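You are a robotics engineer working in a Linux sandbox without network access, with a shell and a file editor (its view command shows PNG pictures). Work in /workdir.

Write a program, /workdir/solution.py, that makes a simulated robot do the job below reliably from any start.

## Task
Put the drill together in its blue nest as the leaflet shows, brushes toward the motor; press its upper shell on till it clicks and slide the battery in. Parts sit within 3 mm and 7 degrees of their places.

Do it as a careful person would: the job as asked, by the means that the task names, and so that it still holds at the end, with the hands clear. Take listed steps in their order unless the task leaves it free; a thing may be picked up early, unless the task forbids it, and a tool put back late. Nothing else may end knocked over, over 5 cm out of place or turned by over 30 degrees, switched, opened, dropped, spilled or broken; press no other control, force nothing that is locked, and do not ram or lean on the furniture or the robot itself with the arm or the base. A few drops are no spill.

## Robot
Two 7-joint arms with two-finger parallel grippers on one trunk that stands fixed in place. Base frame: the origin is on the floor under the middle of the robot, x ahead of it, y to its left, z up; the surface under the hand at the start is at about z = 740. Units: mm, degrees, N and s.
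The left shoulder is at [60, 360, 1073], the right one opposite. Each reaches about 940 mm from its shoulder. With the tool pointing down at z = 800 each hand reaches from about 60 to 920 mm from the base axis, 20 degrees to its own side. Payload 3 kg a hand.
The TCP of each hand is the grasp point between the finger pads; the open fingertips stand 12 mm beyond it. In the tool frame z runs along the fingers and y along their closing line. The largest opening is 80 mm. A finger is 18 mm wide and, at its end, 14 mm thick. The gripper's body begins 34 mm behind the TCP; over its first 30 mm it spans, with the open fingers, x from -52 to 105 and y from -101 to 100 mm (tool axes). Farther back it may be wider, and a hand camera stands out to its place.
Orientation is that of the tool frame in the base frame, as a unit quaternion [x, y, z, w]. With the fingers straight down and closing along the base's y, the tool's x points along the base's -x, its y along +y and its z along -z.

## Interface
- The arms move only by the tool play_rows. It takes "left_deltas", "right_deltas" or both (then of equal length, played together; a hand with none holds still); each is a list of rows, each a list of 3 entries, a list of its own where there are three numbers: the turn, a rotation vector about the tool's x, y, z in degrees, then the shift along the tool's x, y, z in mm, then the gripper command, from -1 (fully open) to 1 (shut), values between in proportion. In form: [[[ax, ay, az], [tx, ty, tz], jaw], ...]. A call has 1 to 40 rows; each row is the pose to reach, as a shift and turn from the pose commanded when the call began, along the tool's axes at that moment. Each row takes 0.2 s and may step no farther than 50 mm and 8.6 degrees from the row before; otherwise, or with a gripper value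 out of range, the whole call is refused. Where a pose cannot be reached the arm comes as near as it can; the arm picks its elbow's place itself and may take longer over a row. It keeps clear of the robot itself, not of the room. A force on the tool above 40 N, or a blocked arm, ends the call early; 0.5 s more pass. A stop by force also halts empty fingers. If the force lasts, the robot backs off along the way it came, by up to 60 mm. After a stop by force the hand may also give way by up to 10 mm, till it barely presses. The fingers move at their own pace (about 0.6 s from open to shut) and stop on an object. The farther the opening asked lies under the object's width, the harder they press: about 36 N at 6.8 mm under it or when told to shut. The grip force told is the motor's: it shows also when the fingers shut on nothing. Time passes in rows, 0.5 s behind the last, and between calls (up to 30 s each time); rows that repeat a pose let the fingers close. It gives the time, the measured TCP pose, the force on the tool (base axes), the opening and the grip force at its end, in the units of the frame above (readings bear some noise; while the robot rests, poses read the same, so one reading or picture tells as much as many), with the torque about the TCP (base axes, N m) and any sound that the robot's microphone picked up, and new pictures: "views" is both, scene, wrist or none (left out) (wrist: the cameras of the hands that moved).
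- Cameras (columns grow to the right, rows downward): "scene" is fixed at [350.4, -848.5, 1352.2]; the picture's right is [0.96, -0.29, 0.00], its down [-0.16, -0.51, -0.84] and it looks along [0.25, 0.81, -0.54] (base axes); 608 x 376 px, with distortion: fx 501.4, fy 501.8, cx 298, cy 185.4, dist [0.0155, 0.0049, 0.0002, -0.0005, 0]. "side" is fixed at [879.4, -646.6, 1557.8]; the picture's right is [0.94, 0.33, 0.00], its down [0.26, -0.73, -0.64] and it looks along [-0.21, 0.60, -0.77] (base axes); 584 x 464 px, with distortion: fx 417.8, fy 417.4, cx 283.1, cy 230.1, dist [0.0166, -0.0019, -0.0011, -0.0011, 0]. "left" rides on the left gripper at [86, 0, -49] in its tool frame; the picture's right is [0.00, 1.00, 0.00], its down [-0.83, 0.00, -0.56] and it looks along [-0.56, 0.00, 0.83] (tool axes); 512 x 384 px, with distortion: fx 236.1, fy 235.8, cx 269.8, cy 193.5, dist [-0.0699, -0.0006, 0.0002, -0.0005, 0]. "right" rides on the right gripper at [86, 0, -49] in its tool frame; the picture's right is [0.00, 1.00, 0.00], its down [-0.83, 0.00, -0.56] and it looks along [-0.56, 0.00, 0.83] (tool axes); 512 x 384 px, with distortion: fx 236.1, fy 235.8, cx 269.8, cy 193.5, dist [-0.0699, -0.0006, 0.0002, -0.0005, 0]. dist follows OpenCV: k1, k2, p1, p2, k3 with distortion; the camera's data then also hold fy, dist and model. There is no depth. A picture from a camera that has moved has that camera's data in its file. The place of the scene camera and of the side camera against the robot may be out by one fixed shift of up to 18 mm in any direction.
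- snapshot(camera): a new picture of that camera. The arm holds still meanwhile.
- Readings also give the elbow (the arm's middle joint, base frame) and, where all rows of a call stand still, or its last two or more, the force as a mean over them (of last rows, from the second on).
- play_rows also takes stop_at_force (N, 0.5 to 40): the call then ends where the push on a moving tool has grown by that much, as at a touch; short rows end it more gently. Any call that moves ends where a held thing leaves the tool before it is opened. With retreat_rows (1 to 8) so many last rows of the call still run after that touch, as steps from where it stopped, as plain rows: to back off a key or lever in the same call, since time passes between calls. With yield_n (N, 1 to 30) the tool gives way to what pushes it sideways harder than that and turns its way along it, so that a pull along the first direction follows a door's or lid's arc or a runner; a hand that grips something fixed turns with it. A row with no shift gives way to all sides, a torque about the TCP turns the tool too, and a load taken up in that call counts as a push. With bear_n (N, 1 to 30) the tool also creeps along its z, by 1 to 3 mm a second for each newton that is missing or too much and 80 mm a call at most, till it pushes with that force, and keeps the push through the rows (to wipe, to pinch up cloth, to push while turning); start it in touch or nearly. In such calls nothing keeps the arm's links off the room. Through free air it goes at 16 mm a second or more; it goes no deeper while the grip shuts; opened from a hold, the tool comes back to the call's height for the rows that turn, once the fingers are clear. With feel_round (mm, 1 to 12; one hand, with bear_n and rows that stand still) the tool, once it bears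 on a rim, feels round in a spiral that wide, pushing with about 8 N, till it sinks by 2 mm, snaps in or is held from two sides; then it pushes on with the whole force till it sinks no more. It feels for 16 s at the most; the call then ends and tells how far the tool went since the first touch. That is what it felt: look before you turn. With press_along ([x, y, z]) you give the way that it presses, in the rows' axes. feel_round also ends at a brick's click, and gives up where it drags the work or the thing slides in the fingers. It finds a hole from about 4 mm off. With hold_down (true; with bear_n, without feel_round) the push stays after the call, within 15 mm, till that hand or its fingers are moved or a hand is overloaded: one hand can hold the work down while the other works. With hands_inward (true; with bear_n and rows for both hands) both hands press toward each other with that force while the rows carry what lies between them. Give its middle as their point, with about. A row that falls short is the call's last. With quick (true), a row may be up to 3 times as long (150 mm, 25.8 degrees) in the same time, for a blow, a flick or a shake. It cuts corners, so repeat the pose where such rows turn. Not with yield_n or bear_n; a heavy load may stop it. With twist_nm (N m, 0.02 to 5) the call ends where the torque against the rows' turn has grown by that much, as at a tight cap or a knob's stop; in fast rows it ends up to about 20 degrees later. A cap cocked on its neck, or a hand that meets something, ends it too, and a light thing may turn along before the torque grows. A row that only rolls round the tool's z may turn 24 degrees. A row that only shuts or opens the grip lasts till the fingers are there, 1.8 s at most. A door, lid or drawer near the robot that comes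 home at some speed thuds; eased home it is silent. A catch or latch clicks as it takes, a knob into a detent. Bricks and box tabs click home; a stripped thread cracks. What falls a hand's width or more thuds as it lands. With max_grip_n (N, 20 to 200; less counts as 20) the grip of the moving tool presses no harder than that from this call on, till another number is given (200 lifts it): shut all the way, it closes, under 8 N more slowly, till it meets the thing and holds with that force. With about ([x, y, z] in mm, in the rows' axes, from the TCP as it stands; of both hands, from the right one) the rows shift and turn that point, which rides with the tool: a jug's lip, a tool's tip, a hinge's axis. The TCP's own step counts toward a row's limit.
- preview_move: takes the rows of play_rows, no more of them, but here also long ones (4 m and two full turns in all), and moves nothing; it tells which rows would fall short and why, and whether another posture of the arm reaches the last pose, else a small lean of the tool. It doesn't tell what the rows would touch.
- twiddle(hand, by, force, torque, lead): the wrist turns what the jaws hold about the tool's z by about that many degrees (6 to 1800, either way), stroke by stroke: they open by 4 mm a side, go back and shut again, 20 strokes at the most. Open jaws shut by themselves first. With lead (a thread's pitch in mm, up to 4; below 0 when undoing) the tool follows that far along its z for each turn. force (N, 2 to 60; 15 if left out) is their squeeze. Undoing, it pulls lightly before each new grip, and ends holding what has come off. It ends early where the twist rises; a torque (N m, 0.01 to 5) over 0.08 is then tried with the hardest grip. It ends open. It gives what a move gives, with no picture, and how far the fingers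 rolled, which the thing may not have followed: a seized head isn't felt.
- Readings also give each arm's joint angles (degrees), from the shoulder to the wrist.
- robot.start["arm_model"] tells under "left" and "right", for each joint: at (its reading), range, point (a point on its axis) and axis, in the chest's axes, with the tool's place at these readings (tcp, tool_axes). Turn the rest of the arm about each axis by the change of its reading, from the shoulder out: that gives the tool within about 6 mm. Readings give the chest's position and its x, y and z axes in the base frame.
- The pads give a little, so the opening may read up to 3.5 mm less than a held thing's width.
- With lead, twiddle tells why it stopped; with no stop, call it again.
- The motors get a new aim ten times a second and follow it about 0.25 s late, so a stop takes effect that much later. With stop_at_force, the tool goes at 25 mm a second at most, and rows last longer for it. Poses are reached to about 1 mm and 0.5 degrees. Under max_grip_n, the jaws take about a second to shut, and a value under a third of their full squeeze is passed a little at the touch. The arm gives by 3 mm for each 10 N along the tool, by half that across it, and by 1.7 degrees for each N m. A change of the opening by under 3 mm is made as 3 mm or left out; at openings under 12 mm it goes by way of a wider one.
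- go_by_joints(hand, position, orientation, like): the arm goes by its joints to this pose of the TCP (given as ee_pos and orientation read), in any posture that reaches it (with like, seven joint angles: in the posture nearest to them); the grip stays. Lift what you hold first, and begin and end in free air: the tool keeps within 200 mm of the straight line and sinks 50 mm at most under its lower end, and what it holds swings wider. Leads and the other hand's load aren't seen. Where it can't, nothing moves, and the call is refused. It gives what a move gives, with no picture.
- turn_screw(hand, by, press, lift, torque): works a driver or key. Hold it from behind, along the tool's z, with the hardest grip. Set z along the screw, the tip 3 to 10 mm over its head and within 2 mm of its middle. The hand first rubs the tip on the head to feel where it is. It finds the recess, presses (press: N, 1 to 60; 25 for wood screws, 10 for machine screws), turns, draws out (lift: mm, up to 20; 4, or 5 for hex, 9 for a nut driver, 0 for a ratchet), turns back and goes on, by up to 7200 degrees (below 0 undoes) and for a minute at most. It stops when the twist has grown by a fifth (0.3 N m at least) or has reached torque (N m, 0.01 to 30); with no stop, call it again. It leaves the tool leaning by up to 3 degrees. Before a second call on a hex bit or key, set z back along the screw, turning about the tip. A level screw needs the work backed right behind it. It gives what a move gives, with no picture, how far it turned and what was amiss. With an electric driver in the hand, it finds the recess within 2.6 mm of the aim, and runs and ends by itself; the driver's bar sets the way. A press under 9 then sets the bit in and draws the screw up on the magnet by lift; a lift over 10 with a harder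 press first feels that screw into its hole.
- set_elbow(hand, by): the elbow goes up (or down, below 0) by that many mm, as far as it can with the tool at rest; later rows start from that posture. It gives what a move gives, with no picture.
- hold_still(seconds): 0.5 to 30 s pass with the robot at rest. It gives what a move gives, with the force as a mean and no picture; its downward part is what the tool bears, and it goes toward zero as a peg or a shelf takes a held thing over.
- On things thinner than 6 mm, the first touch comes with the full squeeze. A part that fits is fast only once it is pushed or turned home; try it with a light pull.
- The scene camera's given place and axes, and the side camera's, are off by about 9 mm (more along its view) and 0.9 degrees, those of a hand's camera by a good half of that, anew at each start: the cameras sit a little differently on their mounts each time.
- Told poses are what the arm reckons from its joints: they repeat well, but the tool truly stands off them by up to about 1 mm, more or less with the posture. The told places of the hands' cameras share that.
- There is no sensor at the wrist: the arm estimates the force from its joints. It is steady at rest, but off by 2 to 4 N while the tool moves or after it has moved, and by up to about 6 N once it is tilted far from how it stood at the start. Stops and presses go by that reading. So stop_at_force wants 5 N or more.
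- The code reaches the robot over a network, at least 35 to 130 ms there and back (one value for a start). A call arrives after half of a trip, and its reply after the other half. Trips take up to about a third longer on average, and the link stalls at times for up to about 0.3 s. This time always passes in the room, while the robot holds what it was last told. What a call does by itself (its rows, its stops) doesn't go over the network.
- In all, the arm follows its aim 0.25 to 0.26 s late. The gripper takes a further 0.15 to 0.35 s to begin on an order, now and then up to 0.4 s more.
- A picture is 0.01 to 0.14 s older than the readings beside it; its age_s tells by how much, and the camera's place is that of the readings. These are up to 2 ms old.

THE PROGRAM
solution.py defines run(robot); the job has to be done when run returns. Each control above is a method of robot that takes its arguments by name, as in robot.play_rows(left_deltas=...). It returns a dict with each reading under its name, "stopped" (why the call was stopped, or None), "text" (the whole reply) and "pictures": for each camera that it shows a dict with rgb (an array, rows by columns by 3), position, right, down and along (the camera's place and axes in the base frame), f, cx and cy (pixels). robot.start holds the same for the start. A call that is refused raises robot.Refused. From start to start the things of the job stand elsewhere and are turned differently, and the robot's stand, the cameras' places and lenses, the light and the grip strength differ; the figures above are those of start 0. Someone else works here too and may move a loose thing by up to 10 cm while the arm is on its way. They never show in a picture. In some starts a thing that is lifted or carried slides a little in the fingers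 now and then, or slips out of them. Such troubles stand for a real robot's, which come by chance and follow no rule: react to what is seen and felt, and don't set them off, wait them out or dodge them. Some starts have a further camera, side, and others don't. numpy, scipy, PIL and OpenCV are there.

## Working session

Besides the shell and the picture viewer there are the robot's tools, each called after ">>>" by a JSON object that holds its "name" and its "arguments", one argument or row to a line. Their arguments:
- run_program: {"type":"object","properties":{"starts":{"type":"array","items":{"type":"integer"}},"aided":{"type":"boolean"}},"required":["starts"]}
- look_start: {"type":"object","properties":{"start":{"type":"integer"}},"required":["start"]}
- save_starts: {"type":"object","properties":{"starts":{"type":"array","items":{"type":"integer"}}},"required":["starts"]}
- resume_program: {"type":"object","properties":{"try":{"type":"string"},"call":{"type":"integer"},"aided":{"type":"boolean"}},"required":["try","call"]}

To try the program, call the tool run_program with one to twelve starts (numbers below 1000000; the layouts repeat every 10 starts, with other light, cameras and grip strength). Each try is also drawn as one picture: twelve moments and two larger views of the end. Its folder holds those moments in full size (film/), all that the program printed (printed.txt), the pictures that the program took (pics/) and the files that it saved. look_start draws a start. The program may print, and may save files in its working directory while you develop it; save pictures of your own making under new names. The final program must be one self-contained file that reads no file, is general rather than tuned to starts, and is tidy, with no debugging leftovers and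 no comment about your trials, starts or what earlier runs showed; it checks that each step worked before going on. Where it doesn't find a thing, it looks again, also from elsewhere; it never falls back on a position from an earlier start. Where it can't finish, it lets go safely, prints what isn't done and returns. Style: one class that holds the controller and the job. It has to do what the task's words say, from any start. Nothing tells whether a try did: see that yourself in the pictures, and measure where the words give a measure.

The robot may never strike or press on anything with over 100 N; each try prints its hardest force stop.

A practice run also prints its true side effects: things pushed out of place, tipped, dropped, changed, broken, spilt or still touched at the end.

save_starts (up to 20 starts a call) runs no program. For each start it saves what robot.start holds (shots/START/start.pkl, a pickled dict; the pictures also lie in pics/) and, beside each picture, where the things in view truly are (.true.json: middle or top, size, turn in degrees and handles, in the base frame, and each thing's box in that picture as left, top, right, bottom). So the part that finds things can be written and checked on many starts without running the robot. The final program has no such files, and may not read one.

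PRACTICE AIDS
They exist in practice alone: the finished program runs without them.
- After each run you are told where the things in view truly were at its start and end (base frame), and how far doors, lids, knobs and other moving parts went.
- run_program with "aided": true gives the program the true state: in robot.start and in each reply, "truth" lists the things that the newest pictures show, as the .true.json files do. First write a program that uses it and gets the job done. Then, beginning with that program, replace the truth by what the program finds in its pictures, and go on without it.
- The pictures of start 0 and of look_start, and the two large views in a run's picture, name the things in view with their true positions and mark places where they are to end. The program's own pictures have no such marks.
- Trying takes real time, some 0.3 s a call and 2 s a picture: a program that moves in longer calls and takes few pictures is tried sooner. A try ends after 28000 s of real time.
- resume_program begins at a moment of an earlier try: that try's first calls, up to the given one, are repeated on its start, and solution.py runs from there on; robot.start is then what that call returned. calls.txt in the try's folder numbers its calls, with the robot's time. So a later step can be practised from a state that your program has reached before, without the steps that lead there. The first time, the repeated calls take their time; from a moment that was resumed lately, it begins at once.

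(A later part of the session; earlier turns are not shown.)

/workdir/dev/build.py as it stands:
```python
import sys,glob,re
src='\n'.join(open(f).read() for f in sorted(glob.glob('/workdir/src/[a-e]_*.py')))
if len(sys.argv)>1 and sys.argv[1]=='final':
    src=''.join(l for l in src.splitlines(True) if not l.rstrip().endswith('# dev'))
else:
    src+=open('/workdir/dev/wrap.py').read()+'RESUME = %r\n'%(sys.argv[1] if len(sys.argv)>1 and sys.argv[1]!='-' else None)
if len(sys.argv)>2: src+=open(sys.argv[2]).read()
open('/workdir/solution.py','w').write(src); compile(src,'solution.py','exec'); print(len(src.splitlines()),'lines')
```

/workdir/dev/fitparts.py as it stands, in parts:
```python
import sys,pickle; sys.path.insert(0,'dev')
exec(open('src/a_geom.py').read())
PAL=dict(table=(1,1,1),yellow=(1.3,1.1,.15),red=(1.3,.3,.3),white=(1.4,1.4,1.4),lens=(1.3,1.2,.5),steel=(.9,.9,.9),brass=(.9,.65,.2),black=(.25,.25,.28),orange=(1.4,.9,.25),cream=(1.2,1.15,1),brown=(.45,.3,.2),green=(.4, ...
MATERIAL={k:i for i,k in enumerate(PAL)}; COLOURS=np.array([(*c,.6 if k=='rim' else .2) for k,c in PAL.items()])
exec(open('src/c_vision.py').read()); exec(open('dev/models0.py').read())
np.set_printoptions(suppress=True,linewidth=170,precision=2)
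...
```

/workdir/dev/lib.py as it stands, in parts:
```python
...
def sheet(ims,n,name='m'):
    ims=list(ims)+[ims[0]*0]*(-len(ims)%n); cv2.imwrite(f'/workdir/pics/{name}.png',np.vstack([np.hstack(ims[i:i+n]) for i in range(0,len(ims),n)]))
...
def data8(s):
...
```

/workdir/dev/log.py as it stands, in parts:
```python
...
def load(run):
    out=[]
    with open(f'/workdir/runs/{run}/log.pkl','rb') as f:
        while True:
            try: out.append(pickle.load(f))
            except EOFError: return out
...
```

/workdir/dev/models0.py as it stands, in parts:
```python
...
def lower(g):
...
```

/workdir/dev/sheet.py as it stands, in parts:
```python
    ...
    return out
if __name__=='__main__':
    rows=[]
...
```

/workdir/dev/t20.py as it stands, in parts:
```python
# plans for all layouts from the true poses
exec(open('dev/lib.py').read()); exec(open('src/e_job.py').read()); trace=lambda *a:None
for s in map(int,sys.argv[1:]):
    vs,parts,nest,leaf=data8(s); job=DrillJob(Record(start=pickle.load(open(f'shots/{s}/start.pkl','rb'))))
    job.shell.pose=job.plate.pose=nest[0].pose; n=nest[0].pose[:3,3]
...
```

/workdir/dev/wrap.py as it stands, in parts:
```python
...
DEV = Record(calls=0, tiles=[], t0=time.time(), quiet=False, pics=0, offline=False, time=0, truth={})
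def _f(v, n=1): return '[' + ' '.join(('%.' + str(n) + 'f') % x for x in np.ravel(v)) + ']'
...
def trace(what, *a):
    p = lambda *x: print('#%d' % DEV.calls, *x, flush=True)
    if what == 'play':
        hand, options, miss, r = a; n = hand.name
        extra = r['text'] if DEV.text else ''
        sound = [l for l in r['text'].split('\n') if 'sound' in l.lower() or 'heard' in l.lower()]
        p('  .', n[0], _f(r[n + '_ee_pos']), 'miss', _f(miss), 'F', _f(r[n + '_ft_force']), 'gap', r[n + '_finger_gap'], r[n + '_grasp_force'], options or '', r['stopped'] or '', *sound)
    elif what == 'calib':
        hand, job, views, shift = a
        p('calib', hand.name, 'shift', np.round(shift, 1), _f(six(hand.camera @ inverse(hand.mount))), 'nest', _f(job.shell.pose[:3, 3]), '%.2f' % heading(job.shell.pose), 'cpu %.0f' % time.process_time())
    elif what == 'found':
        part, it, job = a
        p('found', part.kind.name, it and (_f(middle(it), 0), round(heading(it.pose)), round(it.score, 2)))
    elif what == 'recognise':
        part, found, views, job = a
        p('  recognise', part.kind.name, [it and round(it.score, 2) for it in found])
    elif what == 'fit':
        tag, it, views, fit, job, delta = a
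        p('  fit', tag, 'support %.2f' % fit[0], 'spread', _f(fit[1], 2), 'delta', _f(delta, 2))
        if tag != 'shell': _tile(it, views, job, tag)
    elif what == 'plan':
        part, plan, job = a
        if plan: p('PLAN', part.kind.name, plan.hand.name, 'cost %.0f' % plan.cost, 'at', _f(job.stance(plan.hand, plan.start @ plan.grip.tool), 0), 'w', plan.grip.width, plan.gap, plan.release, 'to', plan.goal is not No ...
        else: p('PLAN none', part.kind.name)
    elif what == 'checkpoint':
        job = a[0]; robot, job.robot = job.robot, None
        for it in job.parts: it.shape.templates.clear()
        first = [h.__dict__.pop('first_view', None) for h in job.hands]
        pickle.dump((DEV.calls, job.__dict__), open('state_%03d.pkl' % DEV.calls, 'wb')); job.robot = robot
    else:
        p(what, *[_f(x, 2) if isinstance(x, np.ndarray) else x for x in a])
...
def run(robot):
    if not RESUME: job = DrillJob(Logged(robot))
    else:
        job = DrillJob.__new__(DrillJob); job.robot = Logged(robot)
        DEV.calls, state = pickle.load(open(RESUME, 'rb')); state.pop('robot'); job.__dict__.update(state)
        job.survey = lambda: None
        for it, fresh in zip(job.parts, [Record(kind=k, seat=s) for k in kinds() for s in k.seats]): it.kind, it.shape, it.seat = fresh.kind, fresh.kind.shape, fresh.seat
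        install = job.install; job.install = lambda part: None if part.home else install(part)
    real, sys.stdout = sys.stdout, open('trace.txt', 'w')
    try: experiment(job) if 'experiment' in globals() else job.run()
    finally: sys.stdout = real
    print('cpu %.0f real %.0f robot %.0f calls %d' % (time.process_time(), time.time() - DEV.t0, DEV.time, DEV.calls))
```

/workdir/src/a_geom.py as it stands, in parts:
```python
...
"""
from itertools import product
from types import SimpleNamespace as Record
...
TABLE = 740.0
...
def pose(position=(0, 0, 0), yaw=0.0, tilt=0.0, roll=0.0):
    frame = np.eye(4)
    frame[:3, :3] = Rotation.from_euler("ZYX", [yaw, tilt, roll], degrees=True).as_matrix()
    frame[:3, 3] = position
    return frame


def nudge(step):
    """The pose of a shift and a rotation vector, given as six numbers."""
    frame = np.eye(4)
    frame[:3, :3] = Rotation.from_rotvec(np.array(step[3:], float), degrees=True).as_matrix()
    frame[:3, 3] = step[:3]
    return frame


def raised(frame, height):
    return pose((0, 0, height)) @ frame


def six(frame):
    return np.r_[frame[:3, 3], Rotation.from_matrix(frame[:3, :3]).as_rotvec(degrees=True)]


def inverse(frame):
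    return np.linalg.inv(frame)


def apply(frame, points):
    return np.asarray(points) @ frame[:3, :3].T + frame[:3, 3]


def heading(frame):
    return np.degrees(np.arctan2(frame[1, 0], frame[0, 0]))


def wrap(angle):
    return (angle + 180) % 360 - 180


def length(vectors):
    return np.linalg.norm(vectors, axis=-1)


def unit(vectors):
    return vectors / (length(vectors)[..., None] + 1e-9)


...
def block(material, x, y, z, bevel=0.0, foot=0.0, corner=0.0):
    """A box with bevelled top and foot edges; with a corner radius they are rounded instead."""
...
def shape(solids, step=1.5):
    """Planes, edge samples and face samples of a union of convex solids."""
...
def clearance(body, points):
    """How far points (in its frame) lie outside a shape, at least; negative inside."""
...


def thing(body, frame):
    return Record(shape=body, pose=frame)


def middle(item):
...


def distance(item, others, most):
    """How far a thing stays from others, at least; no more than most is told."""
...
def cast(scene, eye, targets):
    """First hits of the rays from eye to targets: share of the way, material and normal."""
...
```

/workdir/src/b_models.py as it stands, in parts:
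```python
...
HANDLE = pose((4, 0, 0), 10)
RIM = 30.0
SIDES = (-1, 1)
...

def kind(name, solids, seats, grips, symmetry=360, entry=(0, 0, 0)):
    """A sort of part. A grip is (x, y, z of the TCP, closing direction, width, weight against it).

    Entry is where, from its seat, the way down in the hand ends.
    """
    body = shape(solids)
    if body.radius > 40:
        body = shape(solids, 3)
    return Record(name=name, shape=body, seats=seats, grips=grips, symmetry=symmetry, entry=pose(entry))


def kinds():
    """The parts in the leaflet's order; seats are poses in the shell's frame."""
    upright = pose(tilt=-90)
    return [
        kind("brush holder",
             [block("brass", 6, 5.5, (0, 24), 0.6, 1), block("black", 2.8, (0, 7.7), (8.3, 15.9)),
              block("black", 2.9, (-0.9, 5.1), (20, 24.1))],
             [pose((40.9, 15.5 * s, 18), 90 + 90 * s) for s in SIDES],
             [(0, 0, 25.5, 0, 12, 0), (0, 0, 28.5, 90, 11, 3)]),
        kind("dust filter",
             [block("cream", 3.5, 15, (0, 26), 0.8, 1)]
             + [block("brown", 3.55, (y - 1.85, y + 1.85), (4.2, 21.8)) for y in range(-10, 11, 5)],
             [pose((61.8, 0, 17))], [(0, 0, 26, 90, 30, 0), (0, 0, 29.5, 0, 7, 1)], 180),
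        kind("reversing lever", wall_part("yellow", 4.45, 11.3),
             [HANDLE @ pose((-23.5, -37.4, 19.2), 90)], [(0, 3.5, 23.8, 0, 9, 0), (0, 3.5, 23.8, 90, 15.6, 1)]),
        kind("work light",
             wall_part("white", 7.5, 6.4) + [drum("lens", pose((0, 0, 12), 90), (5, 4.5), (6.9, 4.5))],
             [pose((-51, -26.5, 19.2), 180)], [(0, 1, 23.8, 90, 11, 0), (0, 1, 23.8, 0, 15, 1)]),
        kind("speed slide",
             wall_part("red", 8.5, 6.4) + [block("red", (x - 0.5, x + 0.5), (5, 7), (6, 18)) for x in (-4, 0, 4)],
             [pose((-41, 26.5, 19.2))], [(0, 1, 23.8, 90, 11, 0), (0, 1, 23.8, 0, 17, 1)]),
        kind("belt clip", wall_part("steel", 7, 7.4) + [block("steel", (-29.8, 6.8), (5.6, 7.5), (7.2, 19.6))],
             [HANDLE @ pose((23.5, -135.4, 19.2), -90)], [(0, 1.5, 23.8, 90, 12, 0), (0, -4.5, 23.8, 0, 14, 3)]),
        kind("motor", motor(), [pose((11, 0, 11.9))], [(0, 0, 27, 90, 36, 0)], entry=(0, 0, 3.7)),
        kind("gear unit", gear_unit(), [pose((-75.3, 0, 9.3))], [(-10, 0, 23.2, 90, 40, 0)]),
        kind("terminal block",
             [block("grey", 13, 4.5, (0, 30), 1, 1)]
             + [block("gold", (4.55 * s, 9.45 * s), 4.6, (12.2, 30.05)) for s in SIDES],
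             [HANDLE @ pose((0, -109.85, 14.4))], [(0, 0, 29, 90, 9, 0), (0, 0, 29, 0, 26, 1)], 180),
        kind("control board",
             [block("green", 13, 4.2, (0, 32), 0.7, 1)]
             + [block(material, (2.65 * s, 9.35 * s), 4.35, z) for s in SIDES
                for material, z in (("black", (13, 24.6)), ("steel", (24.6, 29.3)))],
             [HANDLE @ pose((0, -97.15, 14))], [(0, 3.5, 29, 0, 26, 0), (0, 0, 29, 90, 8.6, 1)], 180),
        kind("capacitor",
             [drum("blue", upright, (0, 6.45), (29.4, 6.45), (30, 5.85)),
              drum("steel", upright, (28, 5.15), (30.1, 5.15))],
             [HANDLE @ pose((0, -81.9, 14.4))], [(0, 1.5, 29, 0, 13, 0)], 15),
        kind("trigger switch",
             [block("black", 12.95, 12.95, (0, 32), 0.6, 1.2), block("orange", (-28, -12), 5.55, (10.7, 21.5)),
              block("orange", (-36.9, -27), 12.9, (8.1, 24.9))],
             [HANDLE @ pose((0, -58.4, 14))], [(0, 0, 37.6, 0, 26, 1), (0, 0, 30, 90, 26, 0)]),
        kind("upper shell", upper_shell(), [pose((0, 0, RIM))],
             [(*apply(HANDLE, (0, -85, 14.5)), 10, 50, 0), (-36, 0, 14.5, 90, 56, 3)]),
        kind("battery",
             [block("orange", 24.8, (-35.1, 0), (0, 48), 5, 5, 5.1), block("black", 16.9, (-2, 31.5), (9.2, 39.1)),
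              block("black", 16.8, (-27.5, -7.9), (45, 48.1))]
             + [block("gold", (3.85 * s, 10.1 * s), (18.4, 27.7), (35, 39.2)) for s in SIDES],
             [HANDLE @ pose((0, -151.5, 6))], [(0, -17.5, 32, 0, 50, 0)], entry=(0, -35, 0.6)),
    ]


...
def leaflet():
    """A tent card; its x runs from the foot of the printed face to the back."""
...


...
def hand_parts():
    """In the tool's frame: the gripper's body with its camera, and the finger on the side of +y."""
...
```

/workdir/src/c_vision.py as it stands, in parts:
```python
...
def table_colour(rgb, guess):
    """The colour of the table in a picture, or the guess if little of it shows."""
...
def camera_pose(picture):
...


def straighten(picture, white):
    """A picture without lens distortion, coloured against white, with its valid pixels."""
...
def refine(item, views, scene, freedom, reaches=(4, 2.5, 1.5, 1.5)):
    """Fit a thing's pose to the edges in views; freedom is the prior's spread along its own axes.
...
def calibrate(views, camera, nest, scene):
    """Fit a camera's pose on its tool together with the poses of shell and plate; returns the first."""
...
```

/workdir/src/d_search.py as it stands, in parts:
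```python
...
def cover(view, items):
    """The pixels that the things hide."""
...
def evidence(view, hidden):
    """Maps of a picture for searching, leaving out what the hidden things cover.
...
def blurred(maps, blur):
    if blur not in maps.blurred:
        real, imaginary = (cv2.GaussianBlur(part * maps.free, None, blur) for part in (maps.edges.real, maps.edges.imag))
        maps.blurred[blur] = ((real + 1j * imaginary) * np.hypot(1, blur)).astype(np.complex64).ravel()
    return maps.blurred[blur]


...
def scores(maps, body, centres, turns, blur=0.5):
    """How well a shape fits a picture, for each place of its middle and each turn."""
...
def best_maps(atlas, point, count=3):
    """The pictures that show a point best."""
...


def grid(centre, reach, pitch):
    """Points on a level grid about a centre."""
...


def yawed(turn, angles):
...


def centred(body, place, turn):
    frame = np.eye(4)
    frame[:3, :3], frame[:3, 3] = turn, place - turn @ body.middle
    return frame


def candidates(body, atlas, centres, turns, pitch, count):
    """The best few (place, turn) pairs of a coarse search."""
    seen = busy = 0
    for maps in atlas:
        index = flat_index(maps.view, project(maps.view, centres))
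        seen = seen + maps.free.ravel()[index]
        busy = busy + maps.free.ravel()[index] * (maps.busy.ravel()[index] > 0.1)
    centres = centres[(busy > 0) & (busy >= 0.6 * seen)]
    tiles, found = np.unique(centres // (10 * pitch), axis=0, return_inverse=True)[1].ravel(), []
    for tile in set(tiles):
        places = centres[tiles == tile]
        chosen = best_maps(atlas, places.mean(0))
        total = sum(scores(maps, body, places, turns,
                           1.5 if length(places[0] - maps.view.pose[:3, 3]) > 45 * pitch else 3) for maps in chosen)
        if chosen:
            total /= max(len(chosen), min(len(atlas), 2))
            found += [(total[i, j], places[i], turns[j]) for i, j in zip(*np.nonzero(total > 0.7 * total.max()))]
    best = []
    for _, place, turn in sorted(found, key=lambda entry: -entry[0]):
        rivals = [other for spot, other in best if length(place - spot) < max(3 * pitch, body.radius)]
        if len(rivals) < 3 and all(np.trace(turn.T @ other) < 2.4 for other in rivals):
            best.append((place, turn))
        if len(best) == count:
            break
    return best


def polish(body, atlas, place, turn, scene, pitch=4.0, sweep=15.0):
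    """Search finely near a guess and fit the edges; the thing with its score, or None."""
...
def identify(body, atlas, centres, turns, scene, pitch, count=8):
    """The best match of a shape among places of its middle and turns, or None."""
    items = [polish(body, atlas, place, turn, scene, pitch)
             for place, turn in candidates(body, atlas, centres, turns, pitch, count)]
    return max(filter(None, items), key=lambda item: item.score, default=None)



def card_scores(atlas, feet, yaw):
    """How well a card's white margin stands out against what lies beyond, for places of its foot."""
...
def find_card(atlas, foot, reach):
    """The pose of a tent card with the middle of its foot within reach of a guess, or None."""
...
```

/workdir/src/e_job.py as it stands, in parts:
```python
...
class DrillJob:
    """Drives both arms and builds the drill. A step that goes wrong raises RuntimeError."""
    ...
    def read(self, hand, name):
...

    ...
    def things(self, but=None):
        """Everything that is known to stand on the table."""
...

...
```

>>> {"name": "resume_program", "arguments": {
  "try": "013_start0",
  "call": 291,
  "aided": true
}}

```text
start 0: the program ran to its end; ended at 728 s after 10 calls; force stops 0; side effects: dr battery is still touched; picture: runs/017_start0/film.png
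truly, at the start (base frame, mm): gear unit with chuck middle [822.0, 246.0, 760.0], turned -173.0 degrees; drill motor middle [768.0, 60.0, 758.0], turned -46.0 degrees; brass brush holder middle [658.0, 156.0, 752.0], turned 26.0 degrees; brass brush holder middle [881.0, 162.0, 752.0], turned 150.0 degrees; dust filter middle [786.0, -42.0, 753.0], turned 67.0 degrees; red speed slide middle [469.0, 2.0, 751.0], turned -161.0 degrees; white work light middle [567.0, 199.0, 751.0], turned 72.0 degrees; yellow reversing lever middle [499.0, 133.0, 751.0], turned 116.0 degrees; belt clip middle [710.0, 128.0, 751.0], turned -167.0 degrees; trigger switch middle [501.0, 246.0, 756.0], turned 122.0 degrees; blue capacitor middle [615.0, 105.0, 755.0], turned -46.0 degrees; green control board middle [781.0, -105.0, 756.0], turned 65.0 degrees; grey terminal block middle [629.0, -236.0, 755.0], turned 25.0 degrees; drill battery middle [404.0, -141.0, 764.0], turned -146.0 degrees; upper drill shell middle [702.0, -358.0, 752.0], turned -6.0 degrees; lower drill shell middle [637.0, -84.0, 758.0], turned -90.0 degrees
truly, at the end (base frame, mm): gear unit with chuck middle [699.0, -8.0, 770.0], turned -89.0 degrees; drill motor middle [699.0, -105.0, 770.0], turned -89.0 degrees; brass brush holder middle [685.0, -124.0, 770.0], turned -90.0 degrees; brass brush holder middle [881.0, 162.0, 752.0], turned 150.0 degrees; dust filter middle [444.0, 67.0, 743.0], turned 66.0 degrees; red speed slide middle [727.0, -42.0, 770.0], turned -89.0 degrees; white work light middle [672.0, -32.0, 770.0], turned 90.0 degrees; yellow reversing lever middle [658.0, -66.0, 769.0], turned 10.0 degrees; belt clip middle [580.0, -134.0, 770.0], turned -170.0 degrees; trigger switch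 middle [501.0, 246.0, 756.0], turned 122.0 degrees; grey terminal block middle [591.0, -106.0, 769.0], turned 100.0 degrees; drill battery middle [518.0, -115.0, 770.0], turned -81.0 degrees; upper drill shell middle [638.0, -83.0, 782.0], turned -89.0 degrees; lower drill shell middle [638.0, -83.0, 758.0], turned -90.0 degrees; bronze stop ring middle [556.0, -535.0, 744.0], turned -90.0 degrees; grey grip sleeve middle [666.0, -530.0, 765.0], turned -90.0 degrees
yellow reversing lever [657.0, -67.0, 769.0] 10.0 7 [758.0, 781.0]
belt clip [580.0, -135.0, 770.0] -170.0 4 [759.0, 781.0]
drill battery [510.0, -116.0, 771.0] -82.0 0 [747.0, 795.0]
upper drill shell [636.0, -84.0, 782.0] -89.0 0 [770.0, 794.0]
lower drill shell [636.0, -84.0, 758.0] -90.0 0 [746.0, 770.0]
step 0 [497.4, -118.1, 779.5] [0.3, -0.1, -3.3]  None
step 1 [499.8, -117.6, 779.1] [0.2, 0.0, -3.2]  None
step 2 [501.4, -117.5, 779.2] [-1.9, -0.1, -3.5]  None
step 3 [502.1, -117.3, 779.7] [-4.5, 0.3, -2.9]  None
step 4 [502.3, -117.5, 779.6] [-8.3, 0.7, -2.4]  None
step 5 [502.5, -117.3, 779.5] [-13.5, 1.3, -1.2]  None
step 6 [503.2, -117.8, 779.3] [-17.5, 0.7, -0.6]  pop
yellow reversing lever [658.0, -66.0, 769.0] 10.0 7 [758.0, 781.0]
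belt clip [580.0, -134.0, 770.0] -170.0 4 [759.0, 781.0]
drill battery [518.0, -115.0, 770.0] -81.0 1 [746.0, 794.0]
upper drill shell [638.0, -83.0, 782.0] -89.0 0 [770.0, 794.0]
lower drill shell [638.0, -83.0, 758.0] -90.0 0 [746.0, 770.0]
```

```bash
cd /workdir && export OMP_NUM_THREADS=1 OPENBLAS_NUM_THREADS=1; cat > /tmp/a.py <<'E'
exec(open('dev/lib.py').read()); exec(open('src/e_job.py').read()); trace=lambda *a:None
def mk(s):
    vs,parts,nest,leaf=data8(s); job=DrillJob(Record(start=pickle.load(open(f'shots/{s}/start.pkl','rb'))))
    job.shell.pose=job.plate.pose=nest[0].pose; n=nest[0].pose[:3,3]
    job.cards=[thing(LEAF,pose((leaf['centre'][0],leaf['centre'][1],740),leaf['yaw']+90)@pose((-96.5,0,0))),thing(LEAF,pose(n+[146,-548,0]))]
    for p in job.parts:
        q=[q for q in parts if q.kind.name==p.kind.name][0]; parts=[r for r in parts if r is not q]; p.pose=q.pose
    return job
if __name__=='__main__':
  ims=[]
  for s in range(10):
    job=mk(s); im=np.full((400,330,3),255,np.uint8); P=lambda p:np.int32(np.c_[(p[:,0]-360)*.45,(380-p[:,1])*.45]*8)
    for it in job.things():
        for pts in it.shape.solids: cv2.polylines(im,[cv2.convexHull(P(apply(it.pose,pts)))],True,(0,0,0) if not hasattr(it,'kind') else (0,0,200),1,cv2.LINE_AA,3)
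        if hasattr(it,'kind'): cv2.putText(im,it.kind.name[:3],tuple(P(middle(it)[None])[0]//8+[5,-3]),0,.35,(200,0,0))
    cv2.putText(im,str(s),(5,20),0,.7,(0,0,0),2); ims.append(im)
  sheet(ims,5)
E
cp /tmp/a.py dev/lay.py; python3 /tmp/a.py
```

```text
(no output)
```

View /workdir/pics/m.png

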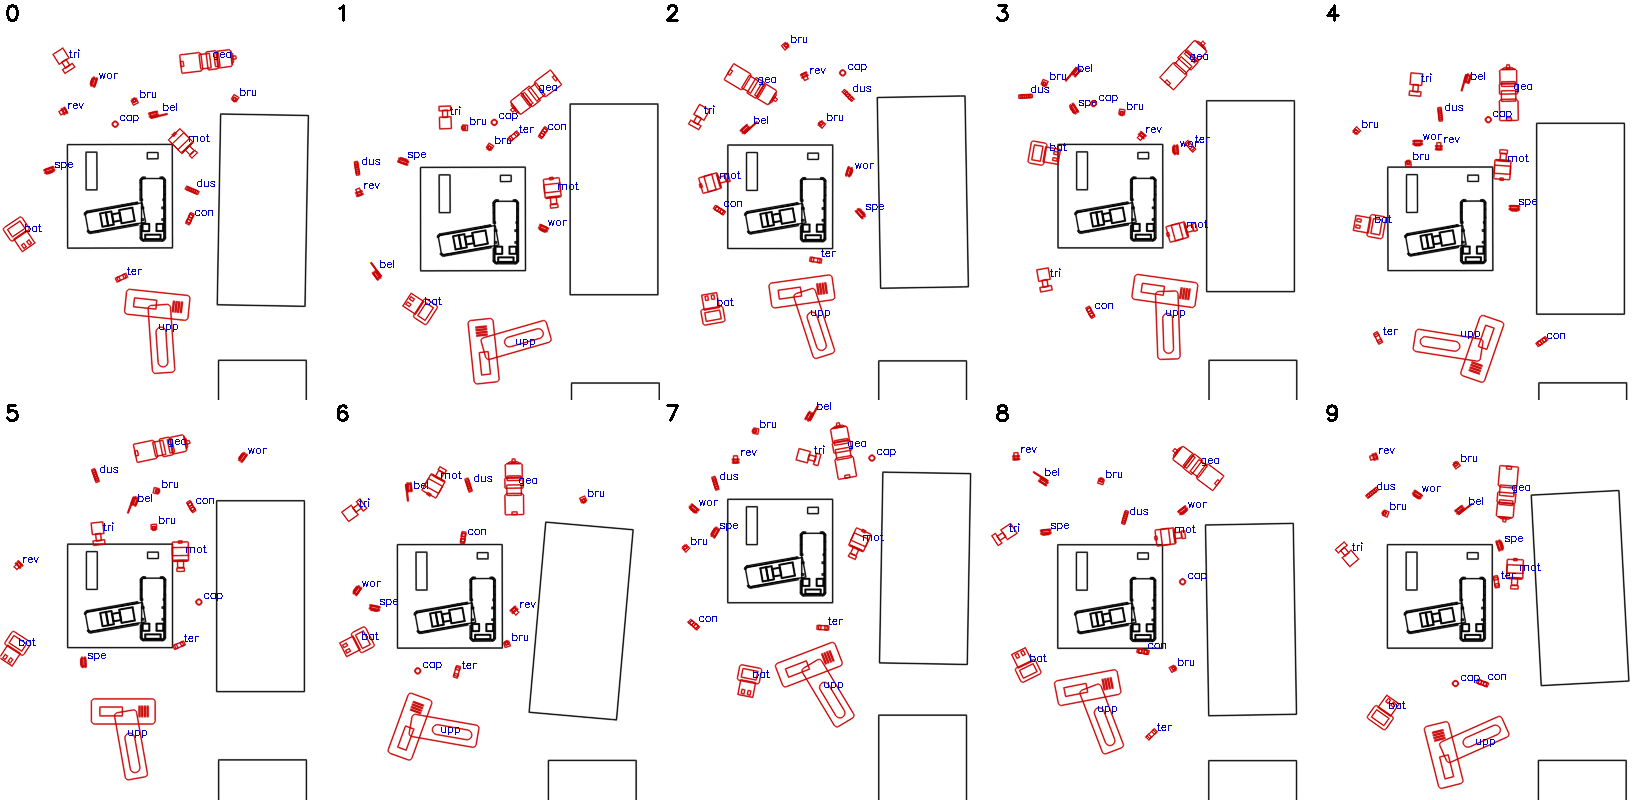

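```bash
cd /workdir && grep -rh -i 'short\|would' runs/0{01,02,03,04,05,06,07,11}_*/printed.txt runs/011_start0/trace.txt 2>/dev/null | cut -c1-330 | sort | uniq | head -8; python3 - <<'E'
import pickle
s=pickle.load(open('/workdir/shots/0/start.pkl','rb')); print([j['range'] for j in s['arm_model']['right']['joints']] if 'joints' in s['arm_model']['right'] else s['arm_model']['right'].keys())
E
cat > solution.py <<'E'
import numpy as np
def run(robot):
    for rows in ([[[0,0,0],[0,0,100],-1]], [[[0,0,0],[0,0,100],-1],[[0,0,0],[-900,0,100],-1]], [[[0,0,0],[0,0,250],-1],[[0,-63,0],[0,0,250],-1]], [[[0,0,0],[0,0,250],-1],[[0,63,0],[0,0,250],-1]]):
        r = robot.preview_move(right_deltas=rows); print({k: v for k, v in r.items() if 'joint' not in k and 'left' not in k and k != 'text'}); print(r['text'][:300])
    r = robot.go_by_joints(hand='right', position=[620,-330,1280], orientation=[0,1,0,0], like=list(robot.start['right_joint angles'])); print(r['right_joint angles'], r['right_elbow'], r['stopped'])
    r = robot.go_by_joints(hand='left', position=[620,330,1280], orientation=[0,1,0,0], like=list(robot.start['left_joint angles'])); print(r['left_joint angles'], r['left_elbow'], r['stopped'])
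E
```

```text
dict_keys(['at', 'range', 'point', 'axis', 'slides', 'tcp', 'tool_axes'])
```

>>> {"name": "resume_program", "arguments": {
  "try": "013_start0",
  "call": 1,
  "aided": true
}}

```text
start 0: the program ran to its end; ended at 13 s after 6 calls; force stops 0; side effects: none; picture: runs/018_start0/film.png
truly, at the start (base frame, mm): gear unit with chuck middle [822.0, 246.0, 760.0], turned -173.0 degrees; drill motor middle [768.0, 60.0, 758.0], turned -46.0 degrees; brass brush holder middle [658.0, 156.0, 752.0], turned 26.0 degrees; brass brush holder middle [881.0, 162.0, 752.0], turned 150.0 degrees; dust filter middle [786.0, -42.0, 753.0], turned 67.0 degrees; red speed slide middle [469.0, 2.0, 751.0], turned -161.0 degrees; white work light middle [567.0, 199.0, 751.0], turned 72.0 degrees; yellow reversing lever middle [499.0, 133.0, 751.0], turned 116.0 degrees; belt clip middle [710.0, 128.0, 751.0], turned -167.0 degrees; trigger switch middle [501.0, 246.0, 756.0], turned 122.0 degrees; blue capacitor middle [615.0, 105.0, 755.0], turned -46.0 degrees; green control board middle [781.0, -105.0, 756.0], turned 65.0 degrees; grey terminal block middle [629.0, -236.0, 755.0], turned 25.0 degrees; drill battery middle [404.0, -141.0, 764.0], turned -146.0 degrees; upper drill shell middle [702.0, -358.0, 752.0], turned -6.0 degrees; lower drill shell middle [637.0, -84.0, 758.0], turned -90.0 degrees
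truly, at the end (base frame, mm): gear unit with chuck middle [822.0, 246.0, 760.0], turned -173.0 degrees; drill motor middle [768.0, 60.0, 758.0], turned -46.0 degrees; brass brush holder middle [658.0, 156.0, 752.0], turned 26.0 degrees; brass brush holder middle [881.0, 162.0, 752.0], turned 150.0 degrees; dust filter middle [786.0, -42.0, 753.0], turned 67.0 degrees; red speed slide middle [469.0, 2.0, 751.0], turned -161.0 degrees; white work light middle [567.0, 199.0, 751.0], turned 72.0 degrees; yellow reversing lever middle [499.0, 133.0, 751.0], turned 116.0 degrees; belt clip middle [710.0, 128.0, 751.0], turned -167.0 degrees; trigger switch middle [501.0, 246.0, 756.0], turned 122.0 degrees; blue capacitor middle [615.0, 105.0, 755.0], turned -46.0 degrees; green control board middle [781.0, -105.0, 756.0], turned 65.0 degrees; grey terminal block middle [629.0, -236.0, 755.0], turned 25.0 degrees; drill battery middle [404.0, -141.0, 764.0], turned -146.0 degrees; upper drill shell middle [702.0, -358.0, 752.0], turned -6.0 degrees
: 'gear unit with chuck', 'centre': [822.0, 246.0, 760.0], 'size': [124.0, 41.0, 41.0], 'yaw': -173.0, 'tilt': 0, 'foot_top_z': [740.0, 781.0]}, {'name': 'drill motor', 'centre': [768.0, 60.0, 758.0], 'size': [67.0, 36.0, 36.0], 'yaw': -46.0, 'tilt': 0, 'foot_top_z': [740.0, 776.0]}, {'name': 'brass brush holder', 'centre': [658.0, 156.0, 752.0], 'size': [12.0, 13.0, 24.0], 'yaw': 26.0, 'tilt': 0, 'foot_top_z': [740.0, 764.0]}, {'name': 'brass brush holder', 'centre': [881.0, 162.0, 752.0], 'size': [12.0, 13.0, 24.0], 'yaw': 150.0, 'tilt': 0, 'foot_top_z': [740.0, 764.0]}, {'name': 'dust filter', 'centre': [786.0, -42.0, 753.0], 'size': [7.0, 30.0, 26.0], 'yaw': 67.0, 'tilt': 0, 'foot_top_z': [740.0, 766.0]}, {'name': 'red speed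 slide', 'centre': [469.0, 2.0, 751.0], 'size': [23.0, 11.0, 21.0], 'yaw': -161.0, 'tilt': 0, 'foot_top_z': [740.0, 761.0]}, {'name': 'white work light', 'centre': [567.0, 199.0, 751.0], 'size': [21.0, 11.0, 21.0], 'yaw': 72.0, 'tilt': 0, 'foot_top_z': [740.0, 761.0]}, {'name': 'yellow reversing lever', 'centre': [499.0, 133.0, 751.0], 'size': [15.0, 16.0, 21.0], 'yaw': 116.0, 'tilt': 0, 'foot_top_z': [740.0, 761.0]}, {'name': 'belt clip', 'centre': [710.0, 128.0, 751.0], 'size': [40.0, 12.0, 21.0], 'yaw': -167.0, 'tilt': 0, 'foot_top_z': [740.0, 761.0]}, {'name': 'trigger switch', 'centre': [501.0, 246.0, 756.0], 'size': [51.0, 26.0, 32.0], 'yaw': 122.0, 'tilt': 0, 'foot_top_z': [740.0, 772.0]}, {'name': 'blue capacitor', 'centre': [615.0, 105.0, 755.0], 'size': [13.0, 13.0, 30.0], 'yaw': -46.0, 'tilt': 0, 'foot_top_z': [740.0, 770.0]}, {'name': 'green control board', 'centre': [781.0, -105.0, 756.0], 'size': [26.0, 8.0, 32.0], 'yaw': 65.0, 'tilt': 0, 'foot_top_z': [740.0, 772.0]}, {'name': 'grey terminal block', 'centre': [629.0, -236.0, 755.0], 'size': [26.0, 9.0, 30.0], 'yaw': 25.0, 'tilt': 0, 'foot_top_z': [740.0, 770.0]}, {'name': 'drill battery', 'centre': [404.0, -141.0, 764.0], 'size': [50.0, 67.0, 48.0], 'yaw': -146.0, 'tilt': 0, 'foot_top_z': [740.0, 788.0]}, {'name': 'upper drill shell', 'centre': [702.0, -358.0, 752.0], 'size': [142.0, 180.0, 24.0], 'yaw': -6.0, 'tilt': 0, 'foot_top_z': [740.0, 764.0]}, {'name': 'lower drill shell', 'centre': [637.0, -84.0, 758.0], 'size': [142.0, 180.0, 24.0], 'yaw': -90.0, 'tilt': 0, 'foot_top_z': [746.0, 770.0]}], 'pictures': {}}
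every row is in reach
[5.0, 2.0, -2.0, 85.2, 0.2, 92.7, 2.9] [152.8, -355.0, 1386.1] None
[3.0, 1.8, 0.1, 85.5, 0.0, 92.6, 3.1] [153.0, 354.9, 1385.9] None
```

```bash
cd /workdir && grep -v "^{" runs/018_start0/printed.txt | cut -c1-300;  python3 - <<'E'
import pickle
s=pickle.load(open('/workdir/shots/0/start.pkl','rb')); print(s['arm_model']['right']['range'])
E
```

```text
every row is in reach
right hand would fall short: row 2 (row 2: the arm is stretched; short by 655.0 mm and 0.0 degrees; no clear posture reaches the last pose from here)
every row is in reach
every row is in reach
[5.0, 2.0, -2.0, 85.2, 0.2, 92.7, 2.9] [152.8, -355.0, 1386.1] None
[3.0, 1.8, 0.1, 85.5, 0.0, 92.6, 3.1] [153.0, 354.9, 1385.9] None
[[-164.0, 164.0], [-99.0, 99.0], [-164.0, 164.0], [6.0, 174.0], [-164.0, 164.0], [-33.0, 179.0], [-209.0, 119.0]]
```

```bash
cd /workdir && cp src/e_job.py dev/e_job_v2.txt && python3 - <<'E'
s=open('src/a_geom.py').read()
s=s.replace('''def six(frame):''','''def pivot(point, **angles):
    """A turn about a point."""
    return pose(point, **angles) @ pose(np.negative(point))


def six(frame):''')
s=s.replace('''def thing(body, frame):''','''def toppled(body, down):
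    """The direction, in its frame, that points down once a shape has fallen toward down and lies still."""
    planes = ConvexHull(body.corners).equations
    depths = -(planes[:, :3] @ np.average(body.faces[:, :3], 0, body.faces[:, 6]) + planes[:, 3])
    for _ in range(5):
        down = planes[(planes[:, :3] @ down / depths).argmax(), :3]
    return down


def levelling(down):
    """The least turn that makes a direction point straight down."""
    return Rotation.align_vectors([[0, 0, -1]], [down])[0].as_matrix()


def centred(body, place, turn):
    frame = np.eye(4)
    frame[:3, :3], frame[:3, 3] = turn, place - turn @ body.middle
    return frame


def standing(body, spot, turn):
    """The pose of a shape that rests on a surface with its middle over a spot."""
    frame = centred(body, spot, turn)
    return raised(frame, spot[2] - apply(frame, body.corners)[:, 2].min())


def thing(body, frame):''')
open('src/a_geom.py','w').write(s)

s=open('src/d_search.py').read()
a=s.index('def centred('); b=s.index('def candidates(')
s=s[:a]+s[b:]
s=s.replace("default=None)\n\n\n\ndef","default=None)\n\n\ndef")
s=s.replace('''        real, imaginary = (cv2.GaussianBlur(part * maps.free, None, blur) for part in (maps.edges.real, maps.edges.imag))
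''','''        edges = maps.edges * maps.free
        real, imaginary = (cv2.GaussianBlur(part.copy(), None, blur) for part in (edges.real, edges.imag))
''')
open('src/d_search.py','w').write(s.rstrip('\n')+'\n')
s=open('src/c_vision.py').read().replace("spread\n\n\n\ndef","spread\n\n\ndef"); open('src/c_vision.py','w').write(s)

s=open('src/b_models.py').read()
a=s.index('def kind('); b=s.index('def kinds(')
s=s[:a]+'''def kind(name, solids, seats, grips, symmetry=360, sides=5, entry=0.0, back=None, lean=0):
    """A sort of part. A grip is (x, y, z of the TCP, closing direction, width, weight against it).

    Sides counts the unlike sides on which it may lie after a fall. The hand brings it from back,
    if given, else from above, to entry over its seat, and leans it inward by lean before letting go.
    """
    body = shape(solids)
    if body.radius > 40:
        body = shape(solids, 3)
    ways = [(1, 0, 0), (0, 1, 0), (-1, 0, 0), (0, -1, 0), (0, 0, 1)][:sides]
    back = back or (0, 0, max(RIM + 5 - seats[0][2, 3] - entry, 14))
    return Record(name=name, shape=body, seats=seats, grips=grips, symmetry=symmetry, lean=lean,
                  downs=[np.array([0, 0, -1.0])] + [toppled(body, np.array(way, float)) for way in ways],
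                  entry=pose((0, 0, entry)), back=np.array(back, float))


'''+s[b:]
s=s.replace("(0, 0, 29.5, 0, 7, 1)], 180),","(0, 0, 29.5, 0, 7, 2)], 180, 2),")
s=s.replace('''[HANDLE @ pose((-23.5, -37.4, 19.2), 90)], [(0, 3.5, 23.8, 0, 9, 0), (0, 3.5, 23.8, 90, 15.6, 1)]),''','''[HANDLE @ pose((-23.5, -37.4, 19.2), 90)],
             [(0, 3.5, 23.8, 0, 9, 0), (0, 3.5, 23.8, 90, 15.6, 1)], lean=5),''')
s=s.replace('''[HANDLE @ pose((23.5, -135.4, 19.2), -90)], [(0, 1.5, 23.8, 90, 12, 0), (0, -4.5, 23.8, 0, 14, 3)]),''','''[HANDLE @ pose((23.5, -135.4, 19.2), -90)],
             [(0, 1.5, 23.8, 90, 12, 0), (0, -4.5, 23.8, 0, 14, 3)], lean=5),''')
s=s.replace('''[(0, 0, 27, 90, 36, 0)], entry=(0, 0, 3.7)),''','''[(0, 0, 27, 90, 36, 0), (10, 0, 21, 0, 67.5, 3)],
             sides=1, entry=3.7),''')
s=s.replace('''[(-10, 0, 23.2, 90, 40, 0)]),''','''[(-10, 0, 23.2, 90, 40, 0), (-35, 0, 23.2, 90, 37.4, 3)],
             sides=0),''')
s=s.replace("(0, 0, 29, 0, 26, 1)], 180),","(0, 0, 29, 0, 26, 1)], 180, 2),").replace("(0, 0, 29, 90, 8.6, 1)], 180),","(0, 0, 29, 90, 8.6, 1)], 180, 2),")
s=s.replace("[(0, 1.5, 29, 0, 13, 0)], 15),","[(0, 1.5, 29, 0, 13, 0)], 15, 1),")
s=s.replace("(-36, 0, 14.5, 90, 56, 3)]),","(-36, 0, 14.5, 90, 56, 3)], sides=0),")
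s=s.replace("[(0, -17.5, 32, 0, 50, 0)], entry=(0, -35, 0.6)),","[(0, -17.5, 32, 0, 50, 0)], entry=0.6, back=(0, -35, 0)),")
open('src/b_models.py','w').write(s)
E
cat > src/e_job.py <<'E'

# ---------------------------------------------------------------- the job

DOWN = np.diag([-1.0, 1.0, -1.0, 1.0])
CRUISE = TABLE + 92
TIP = 11.5
FIELD = (305, 372)
BOLDEST_FIRST = ["upper shell", "battery", "gear unit", "motor", "trigger switch", "control board", "capacitor",
                 "speed slide", "terminal block", "dust filter", "reversing lever", "brush holder", "belt clip",
                 "work light"]
SIDESTEPS = [(0, 0), (0, 0), (1, 0), (-1, 0), (0, 1), (0, -1), (1, 1), (-1, -1), (1, -1), (-1, 1)]


def tool_pose(stance):
    """The tool's pose from its position and the yaw, tilt and roll away from straight down."""
    return pose(stance[:3], *stance[3:]) @ DOWN


def at_cruise(tool):
    return raised(tool, max(0, CRUISE - tool[2, 3]))


def between_fingers(body, tool):
    """The limits, along the closing line, of what lies between the fingers; the tool is in the shape's frame."""
    x, y, z = apply(inverse(tool), body.points).T
    y = np.r_[0, y[(abs(x) < 9.5) & (z < TIP)]]
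    return y.min(), y.max()


class DrillJob:
    """Drives both arms and builds the drill. A step that goes wrong raises RuntimeError."""

    def __init__(self, robot):
        self.robot, self.reading = robot, robot.start
        self.palm, self.finger = hand_parts()
        self.table = thing(shape([block("table", (0, 1400), 1200, (-40, 0))], 400), pose((0, 0, TABLE)))
        self.sketch, self.shell, self.plate = (thing(body(), None) for body in (nest_sketch, lower_shell, nest_plate))
        self.parts = [Record(kind=sort, shape=sort.shape, seat=seat, pose=None, home=False, lost=True, failed=[])
                      for sort in kinds() for seat in sort.seats]
        self.lid, self.battery = self.parts[-2:]
        self.cards, self.latched = [], False
        self.hands = [Record(name="right", side=-1), Record(name="left", side=1)]
        for hand in self.hands:
            hand.shoulder = np.add(self.reading["chest position"], (60, 360 * hand.side, 0))
            hand.aim, hand.gap, hand.load, hand.white = self.tool(hand), 80.0, None, np.array([155.0, 150, 136])
            hand.camera = hand.mount = inverse(hand.aim) @ camera_pose(self.reading["pictures"][hand.name])
            hand.posture, hand.first_view = self.read(hand, "joint angles"), self.view(hand)

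    # ------------------------------------------------------------ sensing

    def read(self, hand, name):
        return np.array(self.reading[f"{hand.name}_{name}"], float)

    def tool(self, hand):
        turn = Rotation.from_quat(self.read(hand, "orientation")).as_rotvec(degrees=True)
        return nudge(np.r_[self.read(hand, "ee_pos"), turn])

    def fingers(self, tool, gap):
        return [thing(self.finger, tool @ pose((0, s * gap / 2, 0), 90 - 90 * s)) for s in SIDES]

    def view(self, hand):
        """The hand's picture of the last reply."""
        picture = self.reading["pictures"][hand.name]
        hand.white = table_colour(picture["rgb"], hand.white)
        view = straighten(picture, hand.white)
        view.tool = camera_pose(picture) @ inverse(hand.mount)
        view.tool[:3, 3] = self.read(hand, "ee_pos")
        view.pose = view.tool @ hand.camera
        view.near = self.fingers(view.tool, self.read(hand, "finger_gap"))
        return view

    def things(self, but=None):
        """Everything that is known to stand on the table."""
        absent = [hand.load for hand in self.hands] + [but]
        return [item for item in [self.shell, self.plate] + self.cards + self.parts
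                if item.pose is not None and all(item is not other for other in absent)]

    def around(self, item):
        """What may hide a thing or lie behind it."""
        return [self.table] + [other for other in self.things(item)
                               if length(middle(other) - middle(item)) < other.shape.radius + item.shape.radius + 60]

    def take_note(self, hand):
        """Follow what the last reply tells of the shell's catch and of the hand's load."""
        heard = str(self.reading.get("heard"))
        snap, pop = max(heard.rfind("snap"), heard.rfind("click")), heard.rfind("pop")
        if snap != pop:
            self.latched = snap > pop
        part = hand.load
        if part and self.read(hand, "finger_gap") < part.width - 3:
            hand.load, hand.aim = None, self.tool(hand)
            part.pose, part.lost = hand.aim @ part.hold, True
            part.pose[2, 3] = TABLE
            raise RuntimeError(f"the {part.kind.name} slipped out of the fingers")

    # ------------------------------------------------------------ moving

    def stance(self, hand, tool):
        """Position, yaw, tilt and roll of a tool pose, with the yaw nearest the middle of the wrist's range."""
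        yaw, tilt, roll = Rotation.from_matrix((tool @ DOWN)[:3, :3]).as_euler("ZYX", degrees=True)
        easy = self.easy_yaw(hand, tool[:3, 3])
        return np.r_[tool[:3, 3], easy + wrap(yaw - easy), tilt, roll]

    def easy_yaw(self, hand, place):
        x, y, _ = place - hand.shoulder
        return np.degrees(np.arctan2(y, x)) - 45 * hand.side

    def slack(self, hand, tool):
        """How far a pose lies within the arm's reach and the wrist's turn."""
        x, y, z = apply(inverse(tool), hand.shoulder)
        stretch = np.hypot(np.hypot(x, y) - 88, z + 207)
        turn = abs(self.stance(hand, tool)[3] - self.easy_yaw(hand, tool[:3, 3]))
        return min(710 - stretch, stretch - 300, 152 - turn)

    def room(self, tool, gap, part=None, most=8.0, load=None):
        """How far a hand and its load stay from everything but the part that it handles."""
        others = self.things(part)
        movers = [thing(self.palm, tool)] + self.fingers(tool, gap)
        movers += [thing(load.shape, tool @ load.hold)] if load else []
        for item, margin in zip(movers, (3, 0, 0, 0)):
            floor = apply(item.pose, item.shape.corners)[:, 2].min() - TABLE
            most = distance(item, others, min(floor, most + margin)) - margin
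        return most

    def path(self, hand, tools, step, turn=7.5):
        """Poses along straight lines from each tool pose to the next."""
        stances, poses = [self.stance(hand, tool) for tool in tools], []
        for first, last in zip(stances, stances[1:]):
            count = int(max(length(last[:3] - first[:3]) / step, length(last[3:] - first[3:]) / turn)) + 1
            poses += [tool_pose(stance) for stance in np.linspace(first, last, count + 1)[1:]]
        return poses

    def rows(self, hand, tools):
        steps = [six(inverse(hand.aim) @ tool) for tool in tools]
        return {hand.name + "_deltas": [[step[3:].tolist(), step[:3].tolist(), 1 - hand.gap / 40] for step in steps]}

    def play(self, hand, tools, look=False, **options):
        """Play tool poses as rows; tells whether they ran to their end."""
        tools = tools + tools[-1:] * look
        for first in range(0, len(tools), 40):
            batch, views = tools[first:first + 40], "wrist" if look and first + 40 >= len(tools) else "none"
            self.reading = self.robot.play_rows(views=views, **self.rows(hand, batch), **options)
            hand.aim, miss = batch[-1], six(inverse(batch[-1]) @ self.tool(hand))
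            trace("play", hand, options, miss, self.reading)  # dev
            self.take_note(hand)
            if self.reading["stopped"] or (not options and length(miss[:3]) > 12):
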